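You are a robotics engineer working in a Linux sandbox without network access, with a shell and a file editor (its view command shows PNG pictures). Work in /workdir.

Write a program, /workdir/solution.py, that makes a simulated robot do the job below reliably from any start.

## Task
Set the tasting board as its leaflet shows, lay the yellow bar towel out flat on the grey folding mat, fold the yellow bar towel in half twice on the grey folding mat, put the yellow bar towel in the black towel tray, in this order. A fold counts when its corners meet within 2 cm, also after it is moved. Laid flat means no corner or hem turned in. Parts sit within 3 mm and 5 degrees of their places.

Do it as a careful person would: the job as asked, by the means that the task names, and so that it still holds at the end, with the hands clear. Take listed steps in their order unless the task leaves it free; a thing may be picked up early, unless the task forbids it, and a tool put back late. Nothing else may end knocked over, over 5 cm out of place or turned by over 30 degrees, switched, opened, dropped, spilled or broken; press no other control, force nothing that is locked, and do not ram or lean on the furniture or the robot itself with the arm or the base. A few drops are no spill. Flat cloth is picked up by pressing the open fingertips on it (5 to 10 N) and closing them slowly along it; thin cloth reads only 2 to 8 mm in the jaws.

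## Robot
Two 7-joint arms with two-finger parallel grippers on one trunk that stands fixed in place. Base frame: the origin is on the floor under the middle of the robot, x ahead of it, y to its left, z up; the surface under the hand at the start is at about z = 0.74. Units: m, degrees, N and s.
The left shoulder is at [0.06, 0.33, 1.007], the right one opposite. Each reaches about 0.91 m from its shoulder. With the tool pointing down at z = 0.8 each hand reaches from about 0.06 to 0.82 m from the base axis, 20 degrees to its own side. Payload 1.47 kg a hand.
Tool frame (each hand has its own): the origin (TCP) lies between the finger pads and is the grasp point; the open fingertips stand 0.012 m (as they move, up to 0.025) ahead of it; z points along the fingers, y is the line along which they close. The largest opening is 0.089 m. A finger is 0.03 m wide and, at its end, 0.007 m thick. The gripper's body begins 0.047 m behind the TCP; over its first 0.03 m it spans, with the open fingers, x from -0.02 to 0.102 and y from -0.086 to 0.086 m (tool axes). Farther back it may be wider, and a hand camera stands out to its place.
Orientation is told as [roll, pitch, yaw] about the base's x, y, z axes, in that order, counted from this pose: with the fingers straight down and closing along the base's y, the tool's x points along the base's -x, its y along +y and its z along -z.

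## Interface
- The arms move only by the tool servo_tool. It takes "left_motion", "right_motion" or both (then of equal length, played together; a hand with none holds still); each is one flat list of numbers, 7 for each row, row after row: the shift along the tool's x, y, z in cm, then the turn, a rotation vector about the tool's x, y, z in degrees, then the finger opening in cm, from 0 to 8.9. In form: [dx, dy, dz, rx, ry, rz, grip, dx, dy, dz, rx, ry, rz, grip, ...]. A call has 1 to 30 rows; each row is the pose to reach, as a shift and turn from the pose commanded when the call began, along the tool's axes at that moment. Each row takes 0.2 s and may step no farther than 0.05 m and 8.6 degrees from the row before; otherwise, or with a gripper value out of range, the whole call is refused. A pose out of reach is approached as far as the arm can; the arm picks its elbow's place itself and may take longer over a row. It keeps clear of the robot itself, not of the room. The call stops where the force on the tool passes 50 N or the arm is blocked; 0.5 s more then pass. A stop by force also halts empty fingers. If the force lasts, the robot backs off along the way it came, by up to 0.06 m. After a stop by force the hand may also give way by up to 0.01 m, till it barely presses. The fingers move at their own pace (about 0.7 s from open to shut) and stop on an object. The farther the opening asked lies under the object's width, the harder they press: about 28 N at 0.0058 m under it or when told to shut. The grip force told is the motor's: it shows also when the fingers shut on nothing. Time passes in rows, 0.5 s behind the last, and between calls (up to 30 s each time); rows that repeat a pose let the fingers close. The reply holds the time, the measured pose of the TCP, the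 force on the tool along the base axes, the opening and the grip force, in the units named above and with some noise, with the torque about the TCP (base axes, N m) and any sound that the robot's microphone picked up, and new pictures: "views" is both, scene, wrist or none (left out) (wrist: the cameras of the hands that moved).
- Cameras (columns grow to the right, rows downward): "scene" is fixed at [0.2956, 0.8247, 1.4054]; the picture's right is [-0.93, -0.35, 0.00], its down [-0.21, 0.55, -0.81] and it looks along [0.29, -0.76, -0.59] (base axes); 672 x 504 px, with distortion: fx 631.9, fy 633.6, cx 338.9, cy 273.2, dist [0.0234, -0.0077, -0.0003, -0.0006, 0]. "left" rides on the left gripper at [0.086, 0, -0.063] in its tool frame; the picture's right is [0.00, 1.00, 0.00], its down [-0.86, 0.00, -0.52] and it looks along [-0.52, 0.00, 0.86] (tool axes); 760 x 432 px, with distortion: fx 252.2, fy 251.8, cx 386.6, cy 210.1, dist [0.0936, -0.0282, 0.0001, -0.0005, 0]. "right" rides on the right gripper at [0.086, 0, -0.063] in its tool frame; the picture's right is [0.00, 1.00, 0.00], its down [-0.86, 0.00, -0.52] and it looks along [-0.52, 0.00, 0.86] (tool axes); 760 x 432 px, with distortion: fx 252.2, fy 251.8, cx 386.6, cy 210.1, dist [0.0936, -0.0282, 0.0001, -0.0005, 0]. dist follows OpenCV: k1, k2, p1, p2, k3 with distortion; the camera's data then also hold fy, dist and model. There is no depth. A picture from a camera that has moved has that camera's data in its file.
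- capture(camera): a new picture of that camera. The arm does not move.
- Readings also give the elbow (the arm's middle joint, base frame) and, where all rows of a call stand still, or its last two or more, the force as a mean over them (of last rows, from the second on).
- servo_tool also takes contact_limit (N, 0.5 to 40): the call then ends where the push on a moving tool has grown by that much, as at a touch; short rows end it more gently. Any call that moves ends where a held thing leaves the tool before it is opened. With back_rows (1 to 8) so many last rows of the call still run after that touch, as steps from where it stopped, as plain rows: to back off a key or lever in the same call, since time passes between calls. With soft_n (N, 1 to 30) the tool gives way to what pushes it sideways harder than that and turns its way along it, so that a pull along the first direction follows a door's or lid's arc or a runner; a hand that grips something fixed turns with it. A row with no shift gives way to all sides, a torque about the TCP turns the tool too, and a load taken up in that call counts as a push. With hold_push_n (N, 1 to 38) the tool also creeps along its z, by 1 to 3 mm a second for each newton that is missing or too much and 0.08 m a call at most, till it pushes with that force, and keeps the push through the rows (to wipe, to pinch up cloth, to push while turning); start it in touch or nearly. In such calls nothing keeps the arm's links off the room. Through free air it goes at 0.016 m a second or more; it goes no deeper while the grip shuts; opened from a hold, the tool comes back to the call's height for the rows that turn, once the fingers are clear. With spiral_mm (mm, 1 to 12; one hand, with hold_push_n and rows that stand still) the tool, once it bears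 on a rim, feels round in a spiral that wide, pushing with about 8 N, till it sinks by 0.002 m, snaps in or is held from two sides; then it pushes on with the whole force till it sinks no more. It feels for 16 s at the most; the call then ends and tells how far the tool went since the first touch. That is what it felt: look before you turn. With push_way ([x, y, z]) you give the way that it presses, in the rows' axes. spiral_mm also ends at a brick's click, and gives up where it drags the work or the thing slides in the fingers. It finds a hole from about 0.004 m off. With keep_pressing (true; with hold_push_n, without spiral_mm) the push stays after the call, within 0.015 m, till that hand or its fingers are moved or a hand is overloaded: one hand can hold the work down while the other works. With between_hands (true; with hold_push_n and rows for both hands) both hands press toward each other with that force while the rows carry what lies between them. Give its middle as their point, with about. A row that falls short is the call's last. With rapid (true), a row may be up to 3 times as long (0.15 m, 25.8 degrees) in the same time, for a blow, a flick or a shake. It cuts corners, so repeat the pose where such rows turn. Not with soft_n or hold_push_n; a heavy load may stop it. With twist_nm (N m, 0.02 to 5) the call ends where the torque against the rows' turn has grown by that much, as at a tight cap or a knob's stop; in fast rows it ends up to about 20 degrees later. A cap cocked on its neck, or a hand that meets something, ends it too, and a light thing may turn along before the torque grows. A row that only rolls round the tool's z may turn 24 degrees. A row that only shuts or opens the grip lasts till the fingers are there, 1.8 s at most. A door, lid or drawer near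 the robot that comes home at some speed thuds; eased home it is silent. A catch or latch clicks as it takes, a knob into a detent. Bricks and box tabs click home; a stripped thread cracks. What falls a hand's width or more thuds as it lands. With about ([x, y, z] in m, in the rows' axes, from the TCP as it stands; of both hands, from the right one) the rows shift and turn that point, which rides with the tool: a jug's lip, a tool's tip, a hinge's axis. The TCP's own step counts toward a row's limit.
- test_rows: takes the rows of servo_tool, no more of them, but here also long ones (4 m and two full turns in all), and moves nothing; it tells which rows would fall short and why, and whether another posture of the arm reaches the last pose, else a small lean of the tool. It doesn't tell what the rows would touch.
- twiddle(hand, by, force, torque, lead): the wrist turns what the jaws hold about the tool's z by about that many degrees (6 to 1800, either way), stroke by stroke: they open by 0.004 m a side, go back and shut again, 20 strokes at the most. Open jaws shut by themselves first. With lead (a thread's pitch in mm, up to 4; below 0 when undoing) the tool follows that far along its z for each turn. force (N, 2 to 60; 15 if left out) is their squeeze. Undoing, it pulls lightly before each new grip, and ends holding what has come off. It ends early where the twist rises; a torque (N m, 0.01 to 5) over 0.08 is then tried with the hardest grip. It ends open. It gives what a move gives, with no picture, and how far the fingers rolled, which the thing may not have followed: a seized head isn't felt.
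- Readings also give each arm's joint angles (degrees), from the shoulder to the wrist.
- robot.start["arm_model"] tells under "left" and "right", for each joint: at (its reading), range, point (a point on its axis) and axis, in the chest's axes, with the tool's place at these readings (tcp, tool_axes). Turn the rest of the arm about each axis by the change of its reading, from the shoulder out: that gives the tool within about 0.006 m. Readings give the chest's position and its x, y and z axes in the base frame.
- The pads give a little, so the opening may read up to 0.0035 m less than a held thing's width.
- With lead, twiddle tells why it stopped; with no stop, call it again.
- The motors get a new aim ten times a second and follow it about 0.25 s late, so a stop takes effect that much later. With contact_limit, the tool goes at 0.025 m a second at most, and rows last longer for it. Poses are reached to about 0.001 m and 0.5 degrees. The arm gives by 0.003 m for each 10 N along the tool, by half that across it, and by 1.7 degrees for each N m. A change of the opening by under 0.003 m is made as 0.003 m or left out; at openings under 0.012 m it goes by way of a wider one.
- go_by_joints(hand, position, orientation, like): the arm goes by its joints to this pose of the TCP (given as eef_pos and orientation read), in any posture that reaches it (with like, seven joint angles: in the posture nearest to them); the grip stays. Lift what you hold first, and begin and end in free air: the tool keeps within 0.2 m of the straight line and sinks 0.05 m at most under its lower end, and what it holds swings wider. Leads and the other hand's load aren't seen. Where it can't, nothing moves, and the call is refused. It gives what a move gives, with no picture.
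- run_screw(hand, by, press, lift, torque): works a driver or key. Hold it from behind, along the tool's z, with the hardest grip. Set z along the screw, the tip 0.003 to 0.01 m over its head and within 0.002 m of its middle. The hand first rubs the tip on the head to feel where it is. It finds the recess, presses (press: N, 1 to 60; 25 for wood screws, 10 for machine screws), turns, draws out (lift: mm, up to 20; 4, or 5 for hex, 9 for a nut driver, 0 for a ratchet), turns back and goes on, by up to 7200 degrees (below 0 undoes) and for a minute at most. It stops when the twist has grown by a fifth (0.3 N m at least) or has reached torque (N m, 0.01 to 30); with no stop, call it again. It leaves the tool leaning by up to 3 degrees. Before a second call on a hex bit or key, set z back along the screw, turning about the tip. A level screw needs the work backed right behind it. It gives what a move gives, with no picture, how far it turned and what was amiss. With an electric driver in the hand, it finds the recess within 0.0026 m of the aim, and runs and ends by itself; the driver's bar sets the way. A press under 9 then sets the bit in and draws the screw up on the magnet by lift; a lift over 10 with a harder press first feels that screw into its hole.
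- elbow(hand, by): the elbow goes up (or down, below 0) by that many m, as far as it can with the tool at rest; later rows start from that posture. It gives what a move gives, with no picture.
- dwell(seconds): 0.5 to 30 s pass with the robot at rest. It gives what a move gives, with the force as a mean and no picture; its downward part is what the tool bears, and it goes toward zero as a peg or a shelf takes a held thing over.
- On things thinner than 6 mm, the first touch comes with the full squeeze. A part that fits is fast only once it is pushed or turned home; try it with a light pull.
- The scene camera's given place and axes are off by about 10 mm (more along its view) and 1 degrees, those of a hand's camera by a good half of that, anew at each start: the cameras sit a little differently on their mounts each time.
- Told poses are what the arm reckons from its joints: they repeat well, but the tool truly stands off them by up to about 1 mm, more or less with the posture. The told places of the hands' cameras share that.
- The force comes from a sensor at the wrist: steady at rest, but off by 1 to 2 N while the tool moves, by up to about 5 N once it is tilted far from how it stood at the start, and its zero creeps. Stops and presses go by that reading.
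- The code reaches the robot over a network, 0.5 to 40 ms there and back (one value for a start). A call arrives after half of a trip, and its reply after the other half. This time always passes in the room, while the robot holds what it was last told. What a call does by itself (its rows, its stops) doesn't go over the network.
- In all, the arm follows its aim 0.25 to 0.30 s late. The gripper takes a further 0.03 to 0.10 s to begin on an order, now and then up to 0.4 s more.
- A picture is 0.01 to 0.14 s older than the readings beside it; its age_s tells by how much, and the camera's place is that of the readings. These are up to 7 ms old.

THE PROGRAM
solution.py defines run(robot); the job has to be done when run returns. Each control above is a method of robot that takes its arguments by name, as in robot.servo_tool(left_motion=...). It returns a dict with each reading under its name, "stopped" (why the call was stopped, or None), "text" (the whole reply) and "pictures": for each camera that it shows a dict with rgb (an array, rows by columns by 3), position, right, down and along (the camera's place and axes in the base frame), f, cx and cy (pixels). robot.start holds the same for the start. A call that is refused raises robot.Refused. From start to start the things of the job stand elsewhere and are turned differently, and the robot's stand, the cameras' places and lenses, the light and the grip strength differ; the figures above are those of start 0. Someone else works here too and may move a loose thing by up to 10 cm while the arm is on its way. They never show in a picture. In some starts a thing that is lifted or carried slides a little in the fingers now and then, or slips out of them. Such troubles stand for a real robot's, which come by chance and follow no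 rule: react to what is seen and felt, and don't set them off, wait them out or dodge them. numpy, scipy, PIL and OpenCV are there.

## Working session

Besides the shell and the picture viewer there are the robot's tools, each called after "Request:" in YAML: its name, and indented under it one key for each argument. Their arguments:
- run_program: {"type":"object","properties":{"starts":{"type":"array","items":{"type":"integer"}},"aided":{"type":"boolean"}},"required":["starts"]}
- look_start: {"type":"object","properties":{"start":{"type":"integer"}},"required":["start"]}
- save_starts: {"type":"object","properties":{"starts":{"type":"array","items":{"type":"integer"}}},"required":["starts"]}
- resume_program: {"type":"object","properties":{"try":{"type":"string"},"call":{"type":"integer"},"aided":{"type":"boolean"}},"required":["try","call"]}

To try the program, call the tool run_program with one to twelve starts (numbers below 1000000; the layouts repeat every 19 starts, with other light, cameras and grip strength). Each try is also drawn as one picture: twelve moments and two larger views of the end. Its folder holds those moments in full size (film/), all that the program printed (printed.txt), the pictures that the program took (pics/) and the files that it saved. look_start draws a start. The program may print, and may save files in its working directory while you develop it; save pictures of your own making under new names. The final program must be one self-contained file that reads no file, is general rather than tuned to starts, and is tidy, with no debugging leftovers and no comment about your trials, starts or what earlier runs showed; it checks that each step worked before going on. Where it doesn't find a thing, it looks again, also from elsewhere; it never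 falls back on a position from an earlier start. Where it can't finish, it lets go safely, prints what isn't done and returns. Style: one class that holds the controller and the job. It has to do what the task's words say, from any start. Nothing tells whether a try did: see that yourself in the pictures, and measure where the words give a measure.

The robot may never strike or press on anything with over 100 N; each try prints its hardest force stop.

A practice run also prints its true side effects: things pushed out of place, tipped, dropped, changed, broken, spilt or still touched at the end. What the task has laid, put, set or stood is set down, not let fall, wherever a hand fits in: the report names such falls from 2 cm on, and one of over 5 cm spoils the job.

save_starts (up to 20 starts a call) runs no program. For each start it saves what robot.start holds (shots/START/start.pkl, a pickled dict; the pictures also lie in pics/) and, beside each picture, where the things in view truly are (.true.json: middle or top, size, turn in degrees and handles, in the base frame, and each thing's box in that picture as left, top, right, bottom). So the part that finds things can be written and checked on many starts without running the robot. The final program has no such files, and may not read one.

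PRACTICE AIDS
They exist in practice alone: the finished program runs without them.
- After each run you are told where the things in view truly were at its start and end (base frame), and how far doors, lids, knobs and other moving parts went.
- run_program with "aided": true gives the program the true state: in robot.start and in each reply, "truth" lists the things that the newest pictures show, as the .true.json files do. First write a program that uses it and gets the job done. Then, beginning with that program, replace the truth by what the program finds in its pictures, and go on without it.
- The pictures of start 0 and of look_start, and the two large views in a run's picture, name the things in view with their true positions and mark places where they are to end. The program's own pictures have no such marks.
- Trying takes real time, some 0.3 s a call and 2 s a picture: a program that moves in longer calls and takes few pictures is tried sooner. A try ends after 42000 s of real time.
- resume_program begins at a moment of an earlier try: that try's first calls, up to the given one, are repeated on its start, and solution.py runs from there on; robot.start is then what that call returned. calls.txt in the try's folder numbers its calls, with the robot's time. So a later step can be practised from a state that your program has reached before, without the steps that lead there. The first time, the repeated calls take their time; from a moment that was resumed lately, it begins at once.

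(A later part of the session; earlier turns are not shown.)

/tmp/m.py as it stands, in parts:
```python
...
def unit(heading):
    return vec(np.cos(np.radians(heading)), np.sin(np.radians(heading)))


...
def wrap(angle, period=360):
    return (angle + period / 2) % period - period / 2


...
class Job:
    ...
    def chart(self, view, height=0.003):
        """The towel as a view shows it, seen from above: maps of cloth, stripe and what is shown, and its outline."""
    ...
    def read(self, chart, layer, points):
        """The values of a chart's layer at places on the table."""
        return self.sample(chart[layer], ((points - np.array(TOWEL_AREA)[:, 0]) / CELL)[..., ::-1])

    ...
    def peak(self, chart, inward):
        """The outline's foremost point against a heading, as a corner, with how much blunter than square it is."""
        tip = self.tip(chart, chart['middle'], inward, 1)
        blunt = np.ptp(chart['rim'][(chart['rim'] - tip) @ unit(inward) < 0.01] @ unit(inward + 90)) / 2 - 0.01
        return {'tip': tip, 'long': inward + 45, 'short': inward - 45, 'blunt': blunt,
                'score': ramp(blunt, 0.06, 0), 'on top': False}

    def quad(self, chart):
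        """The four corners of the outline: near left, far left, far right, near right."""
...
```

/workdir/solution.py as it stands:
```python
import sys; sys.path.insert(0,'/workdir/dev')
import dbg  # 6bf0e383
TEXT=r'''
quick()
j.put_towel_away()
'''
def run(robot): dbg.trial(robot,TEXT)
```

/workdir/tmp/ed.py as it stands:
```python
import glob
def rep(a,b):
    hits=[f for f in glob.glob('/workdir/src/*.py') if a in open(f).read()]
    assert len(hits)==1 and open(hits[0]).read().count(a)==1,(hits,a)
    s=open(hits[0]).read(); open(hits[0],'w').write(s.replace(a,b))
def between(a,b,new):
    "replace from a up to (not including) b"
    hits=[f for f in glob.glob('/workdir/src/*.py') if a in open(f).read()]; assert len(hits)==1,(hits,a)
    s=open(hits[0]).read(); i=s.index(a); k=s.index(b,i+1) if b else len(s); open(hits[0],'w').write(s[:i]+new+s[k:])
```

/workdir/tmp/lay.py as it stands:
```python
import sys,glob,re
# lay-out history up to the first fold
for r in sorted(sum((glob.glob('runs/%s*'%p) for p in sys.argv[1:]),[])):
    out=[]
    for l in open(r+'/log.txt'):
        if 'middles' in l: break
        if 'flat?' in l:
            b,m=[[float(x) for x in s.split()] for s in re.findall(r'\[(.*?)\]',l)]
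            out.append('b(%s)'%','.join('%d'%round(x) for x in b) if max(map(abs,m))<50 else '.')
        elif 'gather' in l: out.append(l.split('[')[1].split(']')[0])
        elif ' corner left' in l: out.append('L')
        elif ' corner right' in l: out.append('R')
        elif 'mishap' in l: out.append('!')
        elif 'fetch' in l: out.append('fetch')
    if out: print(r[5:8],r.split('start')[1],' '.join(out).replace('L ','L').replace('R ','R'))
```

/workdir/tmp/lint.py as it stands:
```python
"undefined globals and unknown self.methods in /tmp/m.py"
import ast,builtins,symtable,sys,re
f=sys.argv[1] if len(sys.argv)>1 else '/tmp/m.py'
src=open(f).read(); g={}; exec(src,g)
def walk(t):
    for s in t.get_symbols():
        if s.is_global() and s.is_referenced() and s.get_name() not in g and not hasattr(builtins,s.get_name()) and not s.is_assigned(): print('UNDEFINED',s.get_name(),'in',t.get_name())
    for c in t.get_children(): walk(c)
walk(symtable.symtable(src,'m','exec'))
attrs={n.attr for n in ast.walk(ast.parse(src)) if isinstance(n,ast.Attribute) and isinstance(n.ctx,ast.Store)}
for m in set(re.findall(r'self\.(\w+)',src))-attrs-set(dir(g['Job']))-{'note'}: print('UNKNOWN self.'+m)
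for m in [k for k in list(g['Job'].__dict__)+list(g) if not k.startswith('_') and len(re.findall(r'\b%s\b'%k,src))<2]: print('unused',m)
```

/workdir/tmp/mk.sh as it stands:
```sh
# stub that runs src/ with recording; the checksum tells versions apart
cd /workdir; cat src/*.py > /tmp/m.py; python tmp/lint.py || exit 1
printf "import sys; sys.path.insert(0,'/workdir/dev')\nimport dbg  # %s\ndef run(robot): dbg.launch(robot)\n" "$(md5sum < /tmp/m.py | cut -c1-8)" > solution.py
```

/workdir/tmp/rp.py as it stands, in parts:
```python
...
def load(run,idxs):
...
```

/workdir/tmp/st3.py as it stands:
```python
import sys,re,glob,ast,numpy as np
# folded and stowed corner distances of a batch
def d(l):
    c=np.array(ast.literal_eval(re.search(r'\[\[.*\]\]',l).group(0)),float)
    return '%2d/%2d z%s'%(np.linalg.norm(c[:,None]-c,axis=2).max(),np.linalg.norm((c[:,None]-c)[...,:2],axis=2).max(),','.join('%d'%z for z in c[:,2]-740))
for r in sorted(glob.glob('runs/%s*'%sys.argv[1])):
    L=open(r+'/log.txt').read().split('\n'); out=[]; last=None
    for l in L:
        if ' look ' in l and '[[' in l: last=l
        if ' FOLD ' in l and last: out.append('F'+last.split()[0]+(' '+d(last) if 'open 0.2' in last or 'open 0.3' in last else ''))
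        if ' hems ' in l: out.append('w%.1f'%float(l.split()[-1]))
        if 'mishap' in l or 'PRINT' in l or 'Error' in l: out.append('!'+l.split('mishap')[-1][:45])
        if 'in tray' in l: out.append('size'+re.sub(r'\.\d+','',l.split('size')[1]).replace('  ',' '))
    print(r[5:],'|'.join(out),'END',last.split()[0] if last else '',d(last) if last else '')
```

```bash
cd /workdir; cat tmp/rp.py | head -n 20; cat > tmp/bl.py <<'E'
import re,ast
exec(open('tmp/rp.py').read())
def b2(j,chart):
    turn = wrap(cv2.minAreaRect(chart['rim'].astype(np.float32))[2], 90); out=[]
    for c,inw in zip(j.quad(chart),(-45,-135,135,45)):
        inw+=turn; d=(chart['rim']-c['tip'])@unit(inw); a=chart['rim']@unit(inw+90)
        out.append('%d/%d'%tuple(round(1000*(np.ptp(a[d<k])/2-k)) for k in (.01,.02)))
    return ' '.join(out)
for r in sorted(glob.glob('runs/154_*')+glob.glob('runs/165_*')+glob.glob('runs/17[34]_*')):
    L=open(r+'/log.txt').read().split('\n'); F=[]
    for l in L:
        if ' look ' in l: last=l
        if 'flat?' in l: F.append(last)
    l=F[-1]; j,(v,)=load(r[5:],[int(l.split()[0][1:])]); ch=j.chart(v)
    print(r[-3:],b2(j,ch),'d',*l.split()[-6:-2],end=' | ')
E
python tmp/bl.py 2>&1 | tail -n 5
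```

```text
import pickle,glob,numpy as np
np.set_printoptions(precision=3,suppress=True,linewidth=200)
src=''.join(open(f).read() for f in sorted(glob.glob('/workdir/src/*.py')))
g={}; exec(src,g); globals().update(g); Job.note=lambda s,*a:print(*a)
class R: pass
def load(run,idxs):
    d='/workdir/runs/'+run; r=R(); r.start=pickle.load(open(glob.glob(d+'/rec/0000*')[0],'rb'))[2]; j=Job(r); views=[]
    j.__dict__.update(pickle.load(open(d+'/rec/state_%04d.pkl'%idxs[-1],'rb')))
    for i in idxs:
        k=i
        while not any(w in glob.glob(d+'/rec/%04d*'%k)[0] for w in('servo','joints','elbow','start.')): k-=1
        j.reading=pickle.load(open(glob.glob(d+'/rec/%04d*'%k)[0],'rb'))[2]
        n,kw,o=pickle.load(open(glob.glob(d+'/rec/%04d*'%i)[0],'rb')); v=j.view(o['pictures'][kw['camera']],kw['camera']); v['truth']=o.get('truth'); views.append(v)
    return j,views
468 2/6 1/4 3/4 4/3 d 265 268 409 403 | 474 3/5 1/5 1/1 3/3 d 267 269 407 405 | 475 3/8 1/5 2/2 2/3 d 266 264 407 410 | 476 3/11 3/7 -1/-2 2/1 d 269 265 409 408 | 477 3/6 1/3 -1/-1 3/3 d 265 266 400 406 | 478 3/12 0/4 0/0 3/3 d 265 264 403 408 | 479 1/3 2/3 -1/0 3/2 d 265 268 408 406 | 480 6/13 0/5 3/3 4/4 d 266 262 408 404 | 481 3/3 0/4 1/1 3/3 d 266 269 409 407 | 486 5/9 1/5 3/3 2/4 d 264 262 409 404 | 489 2/6 3/5 -1/-1 3/3 d 269 270 409 407 | 490 4/4 2/3 3/1 5/3 d 266 271 411 405 | 491 6/7 1/3 2/3 3/3 d 264 266 409 404 | 492 3/13 1/5 3/3 3/3 d 265 257 410 405 | 493 3/4 1/5 1/1 3/3 d 267 270 412 404 | 494 3/10 1/4 1/1 2/3 d 264 265 407 408 | 495 3/3 2/5 -2/0 3/3 d 266 269 407 407 | 496 26/26 0/3 3/3 2/3 d 264 249 378 413 | 497 4/5 1/5 0/2 3/4 d 265 269 408 405 | 498 3/5 0/3 1/1 1/1 d 267 268 408 406 | 499 4/4 3/4 1/-1 4/5 d 267 268 408 408 | 500 1/4 1/3 1/1 3/4 d 267 269 408 406 | 501 6/13 1/5 1/2 3/5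 d 265 266 397 406 | 502 2/3 -1/3 -1/1 2/3 d 265 272 413 407 | 496 8/9 1/5 1/0 1/3 d 269 263 392 411 | 460 5/8 1/5 3/2 3/1 d 269 269 397 408 | 
```

```bash
cd /workdir/tmp && python - <<'E'
from ed import *
rep("""        blunt = np.ptp(chart['rim'][(chart['rim'] - tip) @ unit(inward) < 0.01] @ unit(inward + 90)) / 2 - 0.01
""","""        depth, aside = ((chart['rim'] - tip) @ unit(way) for way in (inward, inward + 90))
        blunt = max(np.ptp(aside[depth < 0.01]) / 2 - 0.01, np.ptp(aside[depth < 0.02]) / 2 - 0.024)
""")
E
cd /workdir; sh tmp/mk.sh
```

```text
(no output)
```

Request:
run_program:
  starts: [513,492,501,480,514,516,517,518,519,520,521,478]
  aided: true

```text
start 513: the program ran to its end; ended at 661 s after 349 calls; force stops 0; side effects: none; picture: runs/176_start513/film.png
truly, at the start (base frame, m): tasting board middle [0.52, 0.164, 0.752], turned -94.0 degrees; orange tasting cup middle [0.397, 0.114, 0.766], turned 87.0 degrees; orange name sign middle [0.336, 0.132, 0.78], turned -95.0 degrees; green tasting cup middle [0.402, 0.278, 0.766], turned 32.0 degrees; green name sign middle [0.297, 0.344, 0.78], turned 101.0 degrees; purple tasting cup middle [0.405, 0.195, 0.766], turned 90.0 degrees; purple name sign middle [0.54, 0.342, 0.78], turned 102.0 degrees; cocoa shaker middle [0.329, 0.018, 0.769], turned 163.0 degrees; yellow bar towel middle [0.714, -0.174, 0.745], its own corners [[0.669, 0.012, 0.741], [0.736, -0.127, 0.743], [0.73, -0.258, 0.744], [0.666, -0.054, 0.742]], 44% lying open; grey folding mat top [0.47, -0.25, 0.74], turned 90.0 degrees; black towel tray inside top [0.72, 0.205, 0.744], turned 90.0 degrees; black towel tray middle [0.72, 0.205, 0.752], turned -90.0 degrees; leaflet middle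 [0.984, 0.15, 0.873], turned -90.0 degrees
truly, at the end (base frame, m): tasting board middle [0.52, 0.164, 0.752], turned -94.0 degrees; orange tasting cup middle [0.509, 0.254, 0.778], turned 43.0 degrees; orange name sign middle [0.564, 0.249, 0.789], turned -95.0 degrees; green tasting cup middle [0.503, 0.188, 0.778], turned -15.0 degrees; green name sign middle [0.558, 0.184, 0.789], turned 85.0 degrees; purple tasting cup middle [0.498, 0.122, 0.778], turned 13.0 degrees; purple name sign middle [0.553, 0.118, 0.789], turned 85.0 degrees; cocoa shaker middle [0.54, 0.056, 0.781], turned 118.0 degrees; yellow bar towel middle [0.718, 0.218, 0.749], its own corners [[0.781, 0.32, 0.752], [0.773, 0.318, 0.752], [0.779, 0.312, 0.746], [0.778, 0.311, 0.745]], 26% lying open; grey folding mat top [0.47, -0.25, 0.74], turned 90.0 degrees; black towel tray inside top [0.72, 0.205, 0.744], turned 90.0 degrees; orange t-shirt middle [0.46, -0.655, 0.749], its own corners (two of the hem, then the upper outer ends) [[0.488, -0.64, 0.748], [0.566, -0.561, 0.755], [0.54, -0.88, 0.741], [0.561, -0.588, 0.748]], the middle of its top edge [0.584, -0.625, 0.742], 46% lying open; short post middle [0.575, 0.675, 0.779], turned 90.0 degrees

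start 492: the program ran to its end; ended at 636 s after 335 calls; force stops 0; side effects: none; picture: runs/176_start492/film.png
truly, at the start (base frame, m): tasting board middle [0.494, 0.201, 0.752], turned -89.0 degrees; orange tasting cup middle [0.373, 0.084, 0.766], turned 74.0 degrees; orange name sign middle [0.268, 0.414, 0.78], turned 145.0 degrees; green tasting cup middle [0.394, 0.315, 0.766], turned 169.0 degrees; green name sign middle [0.389, 0.175, 0.78], turned 34.0 degrees; purple tasting cup middle [0.263, 0.284, 0.766], turned -74.0 degrees; purple name sign middle [0.354, 0.251, 0.78], turned 23.0 degrees; cocoa shaker middle [0.277, 0.12, 0.769], turned 57.0 degrees; yellow bar towel middle [0.683, -0.092, 0.744], its own corners [[0.646, 0.097, 0.741], [0.71, -0.046, 0.743], [0.698, -0.177, 0.743], [0.64, 0.03, 0.742]], 43% lying open; grey folding mat top [0.42, -0.2, 0.74], turned 90.0 degrees; black towel tray inside top [0.67, 0.255, 0.744], turned 90.0 degrees; black towel tray middle [0.67, 0.255, 0.752], turned -90.0 degrees
truly, at the end (base frame, m): tasting board middle [0.494, 0.201, 0.752], turned -89.0 degrees; orange tasting cup middle [0.475, 0.289, 0.778], turned 25.0 degrees; orange name sign middle [0.529, 0.29, 0.789], turned 91.0 degrees; green tasting cup middle [0.475, 0.224, 0.778], turned 80.0 degrees; green name sign middle [0.53, 0.224, 0.789], turned -89.0 degrees; purple tasting cup middle [0.476, 0.157, 0.778], turned -154.0 degrees; purple name sign middle [0.531, 0.158, 0.789], turned -89.0 degrees; cocoa shaker middle [0.524, 0.096, 0.781], turned 9.0 degrees; yellow bar towel middle [0.669, 0.259, 0.75], its own corners [[0.732, 0.357, 0.761], [0.727, 0.355, 0.754], [0.729, 0.358, 0.746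], [0.725, 0.358, 0.745]], 27% lying open; grey folding mat top [0.42, -0.2, 0.74], turned 90.0 degrees; black towel tray inside top [0.67, 0.255, 0.744], turned 90.0 degrees; orange t-shirt middle [0.41, -0.605, 0.749], its own corners (two of the hem, then the upper outer ends) [[0.438, -0.589, 0.748], [0.516, -0.511, 0.755], [0.49, -0.829, 0.741], [0.511, -0.538, 0.748]], the middle of its top edge [0.534, -0.574, 0.742], 46% lying open; short post middle [0.525, 0.725, 0.779], turned 90.0 degrees

start 501: the program ran to its end; ended at 615 s after 324 calls; force stops 0; side effects: none; picture: runs/176_start501/film.png
truly, at the start (base frame, m): tasting board middle [0.421, 0.279, 0.752], turned -91.0 degrees; orange tasting cup middle [0.309, 0.239, 0.766], turned 108.0 degrees; orange name sign middle [0.333, 0.335, 0.78], turned -93.0 degrees; green tasting cup middle [0.313, 0.411, 0.766], turned 69.0 degrees; green name sign middle [0.232, 0.25, 0.78], turned 50.0 degrees; purple tasting cup middle [0.257, 0.324, 0.766], turned 100.0 degrees; purple name sign middle [0.232, 0.141, 0.78], turned 171.0 degrees; cocoa shaker middle [0.306, 0.131, 0.769], turned -51.0 degrees; yellow bar towel middle [0.601, -0.068, 0.744], its own corners [[0.566, 0.121, 0.741], [0.628, -0.02, 0.743], [0.617, -0.151, 0.744], [0.56, 0.054, 0.742]], 44% lying open; grey folding mat top [0.37, -0.15, 0.74], turned 90.0 degrees; black towel tray inside top [0.62, 0.305, 0.744], turned 90.0 degrees; black towel tray middle [0.62, 0.305, 0.752], turned -90.0 degrees
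truly, at the end (base frame, m): tasting board middle [0.421, 0.279, 0.752], turned -91.0 degrees; orange tasting cup middle [0.404, 0.367, 0.778], turned -143.0 degrees; orange name sign middle [0.459, 0.367, 0.789], turned -90.0 degrees; green tasting cup middle [0.403, 0.302, 0.778], turned -42.0 degrees; green name sign middle [0.458, 0.301, 0.789], turned -91.0 degrees; purple tasting cup middle [0.402, 0.236, 0.778], turned 9.0 degrees; purple name sign middle [0.458, 0.235, 0.789], turned 89.0 degrees; cocoa shaker middle [0.447, 0.173, 0.781], turned -102.0 degrees; yellow bar towel middle [0.623, 0.315, 0.749], its own corners [[0.687, 0.417, 0.75], [0.685, 0.414, 0.75], [0.685, 0.409, 0.746], [0.682, 0.407, 0.745]], 26% lying open; grey folding mat top [0.37, -0.15, 0.74], turned 90.0 degrees; black towel tray inside top [0.62, 0.305, 0.744], turned 90.0 degrees; orange t-shirt middle [0.36, -0.555, 0.749], its own corners (two of the hem, then the upper outer ends) [[0.388, -0.54, 0.748], [0.466, -0.461, 0.755], [0.44, -0.78, 0.741], [0.461, -0.488, 0.748]], the middle of its top edge [0.484, -0.525, 0.742], 46% lying open

start 480: the program ran to its end; ended at 690 s after 362 calls; force stops 0; side effects: none; picture: runs/176_start480/film.png
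truly, at the start (base frame, m): tasting board middle [0.421, 0.145, 0.752], turned -84.0 degrees; orange tasting cup middle [0.258, 0.206, 0.766], turned 91.0 degrees; orange name sign middle [0.282, 0.427, 0.78], turned -8.0 degrees; green tasting cup middle [0.235, 0.364, 0.766], turned -144.0 degrees; green name sign middle [0.314, 0.289, 0.78], turned 112.0 degrees; purple tasting cup middle [0.261, 0.136, 0.766], turned 3.0 degrees; purple name sign middle [0.318, 0.133, 0.78], turned -104.0 degrees; cocoa shaker middle [0.342, 0.428, 0.769], turned -96.0 degrees; yellow bar towel middle [0.634, -0.072, 0.744], its own corners [[0.592, 0.116, 0.741], [0.657, -0.024, 0.743], [0.652, -0.154, 0.743], [0.588, 0.049, 0.742]], 44% lying open; grey folding mat top [0.37, -0.15, 0.74], turned 90.0 degrees; black towel tray inside top [0.62, 0.305, 0.744], turned 90.0 degrees; black towel tray middle [0.62, 0.305, 0.752], turned -90.0 degrees
truly, at the end (base frame, m): tasting board middle [0.41, 0.178, 0.752], turned -83.0 degrees; orange tasting cup middle [0.381, 0.263, 0.778], turned 20.0 degrees; orange name sign middle [0.435, 0.27, 0.789], turned -83.0 degrees; green tasting cup middle [0.389, 0.198, 0.778], turned 124.0 degrees; green name sign middle [0.444, 0.205, 0.789], turned 97.0 degrees; purple tasting cup middle [0.397, 0.132, 0.778], turned -39.0 degrees; purple name sign middle [0.452, 0.14, 0.789], turned -83.0 degrees; cocoa shaker middle [0.451, 0.078, 0.781], turned 161.0 degrees; yellow bar towel middle [0.619, 0.302, 0.749], its own corners [[0.69, 0.39, 0.757], [0.686, 0.388, 0.755], [0.684, 0.403, 0.75], [0.683, 0.4, 0.745]], 27% lying open; grey folding mat top [0.37, -0.15, 0.74], turned 90.0 degrees; black towel tray inside top [0.62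, 0.305, 0.744], turned 90.0 degrees; orange t-shirt middle [0.36, -0.555, 0.749], its own corners (two of the hem, then the upper outer ends) [[0.388, -0.54, 0.748], [0.465, -0.461, 0.755], [0.44, -0.78, 0.741], [0.461, -0.488, 0.748]], the middle of its top edge [0.484, -0.525, 0.742], 46% lying open

start 514: the program ran to its end; ended at 674 s after 352 calls; force stops 0; side effects: none; picture: runs/176_start514/film.png
truly, at the start (base frame, m): tasting board middle [0.486, 0.126, 0.752], turned -95.0 degrees; orange tasting cup middle [0.372, 0.125, 0.766], turned 72.0 degrees; orange name sign middle [0.267, 0.203, 0.78], turned -82.0 degrees; green tasting cup middle [0.36, 0.414, 0.766], turned -180.0 degrees; green name sign middle [0.285, 0.272, 0.78], turned -74.0 degrees; purple tasting cup middle [0.36, 0.227, 0.766], turned 176.0 degrees; purple name sign middle [0.366, 0.337, 0.78], turned 46.0 degrees; cocoa shaker middle [0.277, 0.091, 0.769], turned 9.0 degrees; yellow bar towel middle [0.683, -0.099, 0.744], its own corners [[0.646, 0.089, 0.741], [0.708, -0.055, 0.743], [0.695, -0.186, 0.744], [0.64, 0.023, 0.742]], 44% lying open; grey folding mat top [0.42, -0.2, 0.74], turned 90.0 degrees; black towel tray inside top [0.67, 0.255, 0.744], turned 90.0 degrees; black towel tray middle [0.67, 0.255, 0.752], turned -90.0 degrees
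truly, at the end (base frame, m): tasting board middle [0.484, 0.15, 0.752], turned -95.0 degrees; orange tasting cup middle [0.473, 0.239, 0.778], turned 8.0 degrees; orange name sign middle [0.528, 0.235, 0.789], turned -95.0 degrees; green tasting cup middle [0.468, 0.173, 0.778], turned 66.0 degrees; green name sign middle [0.523, 0.17, 0.789], turned -95.0 degrees; purple tasting cup middle [0.463, 0.109, 0.778], turned 102.0 degrees; purple name sign middle [0.517, 0.104, 0.789], turned -95.0 degrees; cocoa shaker middle [0.503, 0.044, 0.781], turned -36.0 degrees; yellow bar towel middle [0.673, 0.254, 0.749], its own corners [[0.738, 0.351, 0.755], [0.734, 0.35, 0.754], [0.739, 0.348, 0.746], [0.742, 0.342, 0.745]], 27% lying open; grey folding mat top [0.42, -0.2, 0.74], turned 90.0 degrees; black towel tray inside top [0.67, 0.255, 0.744], turned 90.0 degrees; orange t-shirt middle [0.41, -0.605, 0.749], its own corners (two of the hem, then the upper outer ends) [[0.438, -0.589, 0.748], [0.516, -0.511, 0.755], [0.49, -0.829, 0.741], [0.511, -0.538, 0.748]], the middle of its top edge [0.534, -0.574, 0.742], 46% lying open

start 516: the program ran to its end; ended at 620 s after 326 calls; force stops 0; side effects: none; picture: runs/176_start516/film.png
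truly, at the start (base frame, m): tasting board middle [0.471, 0.235, 0.752], turned -89.0 degrees; orange tasting cup middle [0.348, 0.096, 0.766], turned -114.0 degrees; orange name sign middle [0.29, 0.218, 0.78], turned -66.0 degrees; green tasting cup middle [0.356, 0.356, 0.766], turned -153.0 degrees; green name sign middle [0.263, 0.101, 0.78], turned -81.0 degrees; purple tasting cup middle [0.363, 0.274, 0.766], turned 71.0 degrees; purple name sign middle [0.356, 0.208, 0.78], turned -173.0 degrees; cocoa shaker middle [0.347, 0.162, 0.769], turned -97.0 degrees; yellow bar towel middle [0.669, -0.117, 0.744], its own corners [[0.645, 0.074, 0.741], [0.698, -0.072, 0.743], [0.678, -0.202, 0.743], [0.635, 0.007, 0.742]], 43% lying open; grey folding mat top [0.42, -0.2, 0.74], turned 90.0 degrees; black towel tray inside top [0.67, 0.255, 0.744], turned 90.0 degrees; black towel tray middle [0.67, 0.255, 0.752], turned -90.0 degrees
truly, at the end (base frame, m): tasting board middle [0.471, 0.235, 0.752], turned -89.0 degrees; orange tasting cup middle [0.45, 0.323, 0.778], turned -163.0 degrees; orange name sign middle [0.505, 0.324, 0.789], turned -89.0 degrees; green tasting cup middle [0.451, 0.257, 0.778], turned 68.0 degrees; green name sign middle [0.506, 0.258, 0.789], turned -89.0 degrees; purple tasting cup middle [0.454, 0.191, 0.778], turned -7.0 degrees; purple name sign middle [0.508, 0.193, 0.789], turned 92.0 degrees; cocoa shaker middle [0.5, 0.13, 0.781], turned -156.0 degrees; yellow bar towel middle [0.666, 0.263, 0.749], its own corners [[0.738, 0.353, 0.75], [0.736, 0.356, 0.751], [0.736, 0.353, 0.747], [0.735, 0.35, 0.745]], 26% lying open; grey folding mat top [0.42, -0.2, 0.74], turned 90.0 degrees; black towel tray inside top [0.67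, 0.255, 0.744], turned 90.0 degrees; orange t-shirt middle [0.41, -0.605, 0.749], its own corners (two of the hem, then the upper outer ends) [[0.438, -0.589, 0.748], [0.516, -0.511, 0.755], [0.49, -0.829, 0.741], [0.511, -0.538, 0.748]], the middle of its top edge [0.534, -0.574, 0.742], 46% lying open

start 517: the program ran to its end; ended at 1919 s after 926 calls; force stops 0; side effects: none; picture: runs/176_start517/film.png
truly, at the start (base frame, m): tasting board middle [0.545, 0.254, 0.752], turned -91.0 degrees; orange tasting cup middle [0.428, 0.137, 0.766], turned 104.0 degrees; orange name sign middle [0.338, 0.277, 0.78], turned -70.0 degrees; green tasting cup middle [0.415, 0.376, 0.766], turned -69.0 degrees; green name sign middle [0.43, 0.064, 0.78], turned -18.0 degrees; purple tasting cup middle [0.448, 0.215, 0.766], turned 86.0 degrees; purple name sign middle [0.389, 0.292, 0.78], turned 67.0 degrees; cocoa shaker middle [0.351, 0.099, 0.769], turned -8.0 degrees; yellow bar towel middle [0.739, -0.107, 0.744], its own corners [[0.697, 0.081, 0.741], [0.76, -0.061, 0.743], [0.753, -0.193, 0.744], [0.694, 0.014, 0.742]], 44% lying open; grey folding mat top [0.47, -0.2, 0.74], turned 90.0 degrees; black towel tray inside top [0.72, 0.255, 0.744], turned 90.0 degrees; black towel tray middle [0.72, 0.255, 0.752], turned -90.0 degrees
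truly, at the end (base frame, m): tasting board middle [0.545, 0.253, 0.752], turned -90.0 degrees; orange tasting cup middle [0.527, 0.34, 0.778], turned -47.0 degrees; orange name sign middle [0.581, 0.34, 0.789], turned 89.0 degrees; green tasting cup middle [0.526, 0.275, 0.778], turned -170.0 degrees; green name sign middle [0.581, 0.275, 0.789], turned -90.0 degrees; purple tasting cup middle [0.526, 0.209, 0.778], turned -151.0 degrees; purple name sign middle [0.581, 0.209, 0.789], turned -90.0 degrees; cocoa shaker middle [0.571, 0.147, 0.781], turned -110.0 degrees; yellow bar towel middle [0.46, -0.194, 0.741], its own corners [[0.597, 0.024, 0.741], [0.332, 0.003, 0.751], [0.328, -0.399, 0.744], [0.586, -0.377, 0.741]], 100% lying open; grey folding mat top [0.47, -0.2, 0.74], turned 90.0 degrees; black towel tray inside top [0.72, 0.255, 0.744], turned 90.0 degrees; orange t-shirt middle [0.46, -0.605, 0.749], its own corners (two of the hem, then the upper outer ends) [[0.488, -0.59, 0.748], [0.566, -0.511, 0.755], [0.54, -0.83, 0.741], [0.561, -0.538, 0.748]], the middle of its top edge [0.584, -0.575, 0.742], 46% lying open
Not done: lay the towel out, fold the towel twice, put the towel in the tray (the towel does not lie flat).

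start 518: the program ran to its end; ended at 669 s after 358 calls; force stops 0; side effects: none; picture: runs/176_start518/film.png
truly, at the start (base frame, m): tasting board middle [0.421, 0.146, 0.752], turned -84.0 degrees; orange tasting cup middle [0.258, 0.206, 0.766], turned 91.0 degrees; orange name sign middle [0.282, 0.427, 0.78], turned -8.0 degrees; green tasting cup middle [0.234, 0.364, 0.766], turned -144.0 degrees; green name sign middle [0.314, 0.289, 0.78], turned 112.0 degrees; purple tasting cup middle [0.261, 0.136, 0.766], turned 3.0 degrees; purple name sign middle [0.318, 0.133, 0.78], turned -104.0 degrees; cocoa shaker middle [0.342, 0.428, 0.769], turned -96.0 degrees; yellow bar towel middle [0.634, -0.071, 0.744], its own corners [[0.592, 0.116, 0.741], [0.657, -0.024, 0.743], [0.652, -0.153, 0.743], [0.588, 0.05, 0.742]], 44% lying open; grey folding mat top [0.37, -0.15, 0.74], turned 90.0 degrees; black towel tray inside top [0.62, 0.305, 0.744], turned 90.0 degrees; black towel tray middle [0.62, 0.305, 0.752], turned -90.0 degrees
truly, at the end (base frame, m): tasting board middle [0.41, 0.179, 0.752], turned -83.0 degrees; orange tasting cup middle [0.381, 0.264, 0.778], turned 69.0 degrees; orange name sign middle [0.436, 0.271, 0.789], turned -83.0 degrees; green tasting cup middle [0.389, 0.198, 0.778], turned 124.0 degrees; green name sign middle [0.444, 0.206, 0.789], turned 97.0 degrees; purple tasting cup middle [0.398, 0.133, 0.778], turned -38.0 degrees; purple name sign middle [0.452, 0.141, 0.789], turned -83.0 degrees; cocoa shaker middle [0.451, 0.079, 0.781], turned 162.0 degrees; yellow bar towel middle [0.625, 0.299, 0.75], its own corners [[0.684, 0.395, 0.752], [0.685, 0.376, 0.753], [0.681, 0.409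, 0.751], [0.677, 0.405, 0.745]], 27% lying open; grey folding mat top [0.37, -0.15, 0.74], turned 90.0 degrees; black towel tray inside top [0.62, 0.305, 0.744], turned 90.0 degrees; orange t-shirt middle [0.36, -0.555, 0.749], its own corners (two of the hem, then the upper outer ends) [[0.388, -0.539, 0.748], [0.466, -0.461, 0.755], [0.44, -0.779, 0.741], [0.461, -0.488, 0.748]], the middle of its top edge [0.484, -0.524, 0.742], 46% lying open

start 519: the program ran to its end; ended at 680 s after 363 calls; force stops 0; side effects: none; picture: runs/176_start519/film.png
truly, at the start (base frame, m): tasting board middle [0.515, 0.138, 0.752], turned -86.0 degrees; orange tasting cup middle [0.405, 0.16, 0.766], turned 90.0 degrees; orange name sign middle [0.317, 0.201, 0.78], turned 88.0 degrees; green tasting cup middle [0.399, 0.271, 0.766], turned 36.0 degrees; green name sign middle [0.315, 0.119, 0.78], turned -28.0 degrees; purple tasting cup middle [0.337, 0.366, 0.766], turned 32.0 degrees; purple name sign middle [0.382, 0.072, 0.78], turned 135.0 degrees; cocoa shaker middle [0.328, 0.055, 0.769], turned 174.0 degrees; yellow bar towel middle [0.711, -0.095, 0.744], its own corners [[0.67, 0.093, 0.741], [0.736, -0.049, 0.743], [0.727, -0.177, 0.743], [0.666, 0.026, 0.742]], 44% lying open; grey folding mat top [0.47, -0.2, 0.74], turned 90.0 degrees; black towel tray inside top [0.72, 0.255, 0.744], turned 90.0 degrees; black towel tray middle [0.72, 0.255, 0.752], turned -90.0 degrees
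truly, at the end (base frame, m): tasting board middle [0.515, 0.139, 0.752], turned -86.0 degrees; orange tasting cup middle [0.491, 0.225, 0.778], turned 34.0 degrees; orange name sign middle [0.546, 0.229, 0.789], turned 94.0 degrees; green tasting cup middle [0.496, 0.16, 0.778], turned -40.0 degrees; green name sign middle [0.55, 0.164, 0.789], turned -86.0 degrees; purple tasting cup middle [0.5, 0.094, 0.778], turned -64.0 degrees; purple name sign middle [0.555, 0.098, 0.789], turned 94.0 degrees; cocoa shaker middle [0.551, 0.035, 0.781], turned 138.0 degrees; yellow bar towel middle [0.717, 0.257, 0.749], its own corners [[0.791, 0.349, 0.75], [0.79, 0.349, 0.745], [0.784, 0.348, 0.746], [0.786, 0.346, 0.745]], 27% lying open; grey folding mat top [0.47, -0.2, 0.74], turned 90.0 degrees; black towel tray inside top [0.72, 0.255, 0.744], turned 90.0 degrees; orange t-shirt middle [0.46, -0.605, 0.749], its own corners (two of the hem, then the upper outer ends) [[0.488, -0.589, 0.748], [0.566, -0.511, 0.755], [0.54, -0.829, 0.741], [0.561, -0.538, 0.748]], the middle of its top edge [0.584, -0.574, 0.742], 46% lying open

start 520: the program ran to its end; ended at 623 s after 326 calls; force stops 0; side effects: none; picture: runs/176_start520/film.png
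truly, at the start (base frame, m): tasting board middle [0.421, 0.279, 0.752], turned -91.0 degrees; orange tasting cup middle [0.309, 0.239, 0.766], turned 108.0 degrees; orange name sign middle [0.333, 0.335, 0.78], turned -93.0 degrees; green tasting cup middle [0.313, 0.411, 0.766], turned 69.0 degrees; green name sign middle [0.232, 0.25, 0.78], turned 50.0 degrees; purple tasting cup middle [0.257, 0.324, 0.766], turned 100.0 degrees; purple name sign middle [0.232, 0.141, 0.78], turned 171.0 degrees; cocoa shaker middle [0.306, 0.132, 0.769], turned -51.0 degrees; yellow bar towel middle [0.601, -0.068, 0.744], its own corners [[0.566, 0.121, 0.741], [0.628, -0.02, 0.743], [0.617, -0.151, 0.744], [0.56, 0.055, 0.742]], 44% lying open; grey folding mat top [0.37, -0.15, 0.74], turned 90.0 degrees; black towel tray inside top [0.62, 0.305, 0.744], turned 90.0 degrees; black towel tray middle [0.62, 0.305, 0.752], turned -90.0 degrees
truly, at the end (base frame, m): tasting board middle [0.421, 0.279, 0.752], turned -91.0 degrees; orange tasting cup middle [0.404, 0.368, 0.778], turned -143.0 degrees; orange name sign middle [0.458, 0.368, 0.789], turned -91.0 degrees; green tasting cup middle [0.403, 0.302, 0.778], turned -42.0 degrees; green name sign middle [0.458, 0.302, 0.789], turned -91.0 degrees; purple tasting cup middle [0.402, 0.236, 0.778], turned 12.0 degrees; purple name sign middle [0.457, 0.236, 0.789], turned 89.0 degrees; cocoa shaker middle [0.447, 0.174, 0.781], turned -101.0 degrees; yellow bar towel middle [0.62, 0.304, 0.749], its own corners [[0.685, 0.4, 0.748], [0.689, 0.389, 0.753], [0.689, 0.399, 0.747], [0.687, 0.397, 0.745]], 26% lying open; grey folding mat top [0.37, -0.15, 0.74], turned 90.0 degrees; black towel tray inside top [0.62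, 0.305, 0.744], turned 90.0 degrees; orange t-shirt middle [0.36, -0.555, 0.749], its own corners (two of the hem, then the upper outer ends) [[0.388, -0.539, 0.748], [0.466, -0.461, 0.755], [0.44, -0.779, 0.741], [0.461, -0.488, 0.748]], the middle of its top edge [0.484, -0.524, 0.742], 46% lying open

start 521: the program ran to its end; ended at 1307 s after 677 calls; force stops 0; side effects: none; picture: runs/176_start521/film.png
truly, at the start (base frame, m): tasting board middle [0.465, 0.11, 0.752], turned 91.0 degrees; orange tasting cup middle [0.345, 0.154, 0.766], turned 91.0 degrees; orange name sign middle [0.254, 0.303, 0.78], turned 66.0 degrees; green tasting cup middle [0.35, 0.36, 0.766], turned 62.0 degrees; green name sign middle [0.287, 0.183, 0.78], turned -108.0 degrees; purple tasting cup middle [0.352, 0.242, 0.766], turned 69.0 degrees; purple name sign middle [0.3, 0.071, 0.78], turned -131.0 degrees; cocoa shaker middle [0.363, 0.087, 0.769], turned 92.0 degrees; yellow bar towel middle [0.706, -0.099, 0.744], its own corners [[0.659, 0.087, 0.741], [0.73, -0.049, 0.743], [0.726, -0.18, 0.743], [0.657, 0.02, 0.742]], 44% lying open; grey folding mat top [0.42, -0.2, 0.74], turned 90.0 degrees; black towel tray inside top [0.67, 0.255, 0.744], turned 90.0 degrees; black towel tray middle [0.67, 0.255, 0.752], turned -90.0 degrees
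truly, at the end (base frame, m): tasting board middle [0.469, 0.151, 0.752], turned 87.0 degrees; orange tasting cup middle [0.483, 0.063, 0.778], turned 38.0 degrees; orange name sign middle [0.429, 0.065, 0.789], turned -93.0 degrees; green tasting cup middle [0.486, 0.128, 0.778], turned -43.0 degrees; green name sign middle [0.431, 0.131, 0.789], turned -92.0 degrees; purple tasting cup middle [0.489, 0.194, 0.778], turned -4.0 degrees; purple name sign middle [0.434, 0.196, 0.789], turned -93.0 degrees; cocoa shaker middle [0.446, 0.258, 0.781], turned 18.0 degrees; yellow bar towel middle [0.37, -0.232, 0.746], its own corners [[0.523, -0.059, 0.753], [0.278, -0.049, 0.751], [0.387, -0.41, 0.763], [0.416, -0.399, 0.741]], 63% lying open; grey folding mat top [0.42, -0.2, 0.74], turned 90.0 degrees; black towel tray inside top [0.67, 0.255, 0.744], turned 90.0 degrees; orange t-shirt middle [0.41, -0.605, 0.749], its own corners (two of the hem, then the upper outer ends) [[0.438, -0.589, 0.748], [0.516, -0.511, 0.755], [0.49, -0.829, 0.741], [0.511, -0.538, 0.748]], the middle of its top edge [0.534, -0.574, 0.742], 46% lying open
Not done: lay the towel out, fold the towel twice, put the towel in the tray (the towel does not lie flat).

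start 478: the program ran to its end; ended at 606 s after 325 calls; force stops 0; side effects: none; picture: runs/176_start478/film.png
truly, at the start (base frame, m): tasting board middle [0.471, 0.235, 0.752], turned -89.0 degrees; orange tasting cup middle [0.348, 0.096, 0.766], turned -114.0 degrees; orange name sign middle [0.29, 0.218, 0.78], turned -66.0 degrees; green tasting cup middle [0.356, 0.356, 0.766], turned -153.0 degrees; green name sign middle [0.263, 0.101, 0.78], turned -82.0 degrees; purple tasting cup middle [0.363, 0.274, 0.766], turned 71.0 degrees; purple name sign middle [0.356, 0.208, 0.78], turned -173.0 degrees; cocoa shaker middle [0.347, 0.162, 0.769], turned -97.0 degrees; yellow bar towel middle [0.669, -0.118, 0.744], its own corners [[0.645, 0.073, 0.741], [0.698, -0.072, 0.743], [0.678, -0.203, 0.743], [0.635, 0.007, 0.742]], 43% lying open; grey folding mat top [0.42, -0.2, 0.74], turned 90.0 degrees; black towel tray inside top [0.67, 0.255, 0.744], turned 90.0 degrees; black towel tray middle [0.67, 0.255, 0.752], turned -90.0 degrees
truly, at the end (base frame, m): tasting board middle [0.471, 0.235, 0.752], turned -89.0 degrees; orange tasting cup middle [0.45, 0.322, 0.778], turned -163.0 degrees; orange name sign middle [0.505, 0.324, 0.789], turned -88.0 degrees; green tasting cup middle [0.452, 0.257, 0.778], turned 68.0 degrees; green name sign middle [0.507, 0.258, 0.789], turned -89.0 degrees; purple tasting cup middle [0.453, 0.191, 0.778], turned -8.0 degrees; purple name sign middle [0.508, 0.192, 0.789], turned 91.0 degrees; cocoa shaker middle [0.501, 0.13, 0.781], turned -155.0 degrees; yellow bar towel middle [0.67, 0.256, 0.749], its own corners [[0.736, 0.35, 0.751], [0.739, 0.345, 0.748], [0.741, 0.348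, 0.746], [0.737, 0.35, 0.745]], 26% lying open; grey folding mat top [0.42, -0.2, 0.74], turned 90.0 degrees; black towel tray inside top [0.67, 0.255, 0.744], turned 90.0 degrees; orange t-shirt middle [0.41, -0.605, 0.749], its own corners (two of the hem, then the upper outer ends) [[0.438, -0.59, 0.748], [0.516, -0.511, 0.755], [0.49, -0.83, 0.741], [0.511, -0.538, 0.748]], the middle of its top edge [0.534, -0.575, 0.742], 46% lying open
```

```bash
cd /workdir; python tmp/st3.py 176 | sed 's/size \[[0-9 .]*\] [0-9]*//g'; python tmp/lay.py 176; sed -i "s#sorted(glob.glob('runs/154_\*').*):#sorted(glob.glob('runs/176_*')):#" tmp/bl.py; python tmp/bl.py
```

```text
176_start478 F#265|F#294 15/ 7 z15,5,3,1||w7.2| END #324  7/ 5 z11,8,6,5
176_start480 F#298|F#328 19/17 z10,9,12,1||w7.6| END #361 17/15 z17,15,10,5
176_start492 F#273|F#303 13/ 5 z14,9,6,1||w7.6| END #334 17/ 7 z21,14,6,5
176_start501 F#263|F#293 10/ 7 z10,8,3,1||w7.6| END #323 12/11 z10,10,6,5
176_start513 F#284|F#313 10/ 8 z8,8,2,1||w7.2| END #348 11/ 9 z12,12,6,5
176_start514 F#289|F#319 15/10 z15,10,8,1||w8.0| END #351 14/11 z15,14,6,5
176_start516 F#263|F#293 12/ 9 z15,7,6,5||w7.5| END #325  8/ 6 z10,11,7,5
176_start517 F#527|F#557  9/ 8 z6,4,4,1||w7.4||! a corner of the towel is missed|!PRINT Not done: lay the towel out, fold the t END #924 501/501 z1,11,4,1
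176_start518 F#292|F#327 40/40 z6,8,9,1||w4.9| END #357 33/33 z12,13,11,5
176_start519 F#296|F#326  6/ 6 z8,4,5,4||w7.6| END #361  8/ 7 z10,5,6,5
176_start520 F#263|F#293 11/ 7 z11,9,10,1||w8.5| END #325 12/11 z8,13,7,5
176_start521 F#292|F#322 11/ 7 z11,6,3,1||w11.6||! a corner of the towel is missed|! a corner of the towel is missed|! a corner of the towel is missed|! a corner of the towel is missed|! a corner of the towel is missed|!PRINT Not done: lay the towel out, fold the t END #675 377/377 z13,11,23,1
176 478 . L2.0 R2.4 . R2.4 L2.8 b(9,1,6,4) b(3,1,-1,3)
176 480 . L2.0 R2.8 . R2.0 L3.2 b(15,1,7,4) b(6,0,1,3)
176 492 . . L2.4 R3.2 . R2.7 L2.7 b(7,1,6,0) b(1,1,1,2)
176 501 . L2.0 R3.3 . R2.0 L2.3 b(7,2,9,3) b(1,3,1,3)
176 513 . . L2.1 R2.4 . R2.1 L2.4 b(18,1,7,2) b(6,3,1,3) b(1,1,1,3)
176 514 . L2.1 R3.2 . R2.1 L2.8 b(15,1,6,3) b(6,1,2,3) b(6,1,4,4)
176 516 . L2.5 R3.2 . R2.0 L2.7 b(8,1,8,5) b(2,0,-2,3)
176 517 . . L2.0 R2.0 . R2.0 L2.3 b(9,1,5,2) b(2,1,1,2)
176 518 . L2.3 R2.9 . R2.3 L2.3 b(6,-1,6,3) b(3,1,1,3)
176 519 . . . L2.4 R2.0 . R2.0 L2.4 b(5,0,8,3) b(3,1,1,3)
176 520 . L2.9 R3.2 . R2.3 L2.9 b(9,3,8,4) b(4,1,0,4)
176 521 . . L2.0 R3.2 . R2.0 L2.7 b(8,1,8,3) b(1,3,0,3)
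478 3/4 1/3 -1/-1 3/3 d 266 271 410 408 | 480 6/8 0/4 1/1 3/4 d 267 265 407 406 | 492 1/5 1/3 1/1 2/1 d 266 269 414 406 | 501 1/3 3/5 1/3 3/4 d 268 270 411 406 | 513 1/3 1/3 1/1 3/3 d 266 268 409 407 | 514 6/8 1/5 4/4 4/4 d 265 265 407 406 | 516 2/5 0/4 -2/-1 3/2 d 266 271 409 406 | 517 8/8 0/-3 16/15 1/2 d 266 258 401 402 | 518 3/5 1/4 1/1 3/3 d 264 269 412 406 | 519 3/2 1/2 1/1 3/3 d 268 270 410 406 | 520 4/8 1/5 0/0 4/4 d 266 266 409 405 | 521 1/6 -3/-3 9/9 7/12 d 245 38 356 377 | 
```

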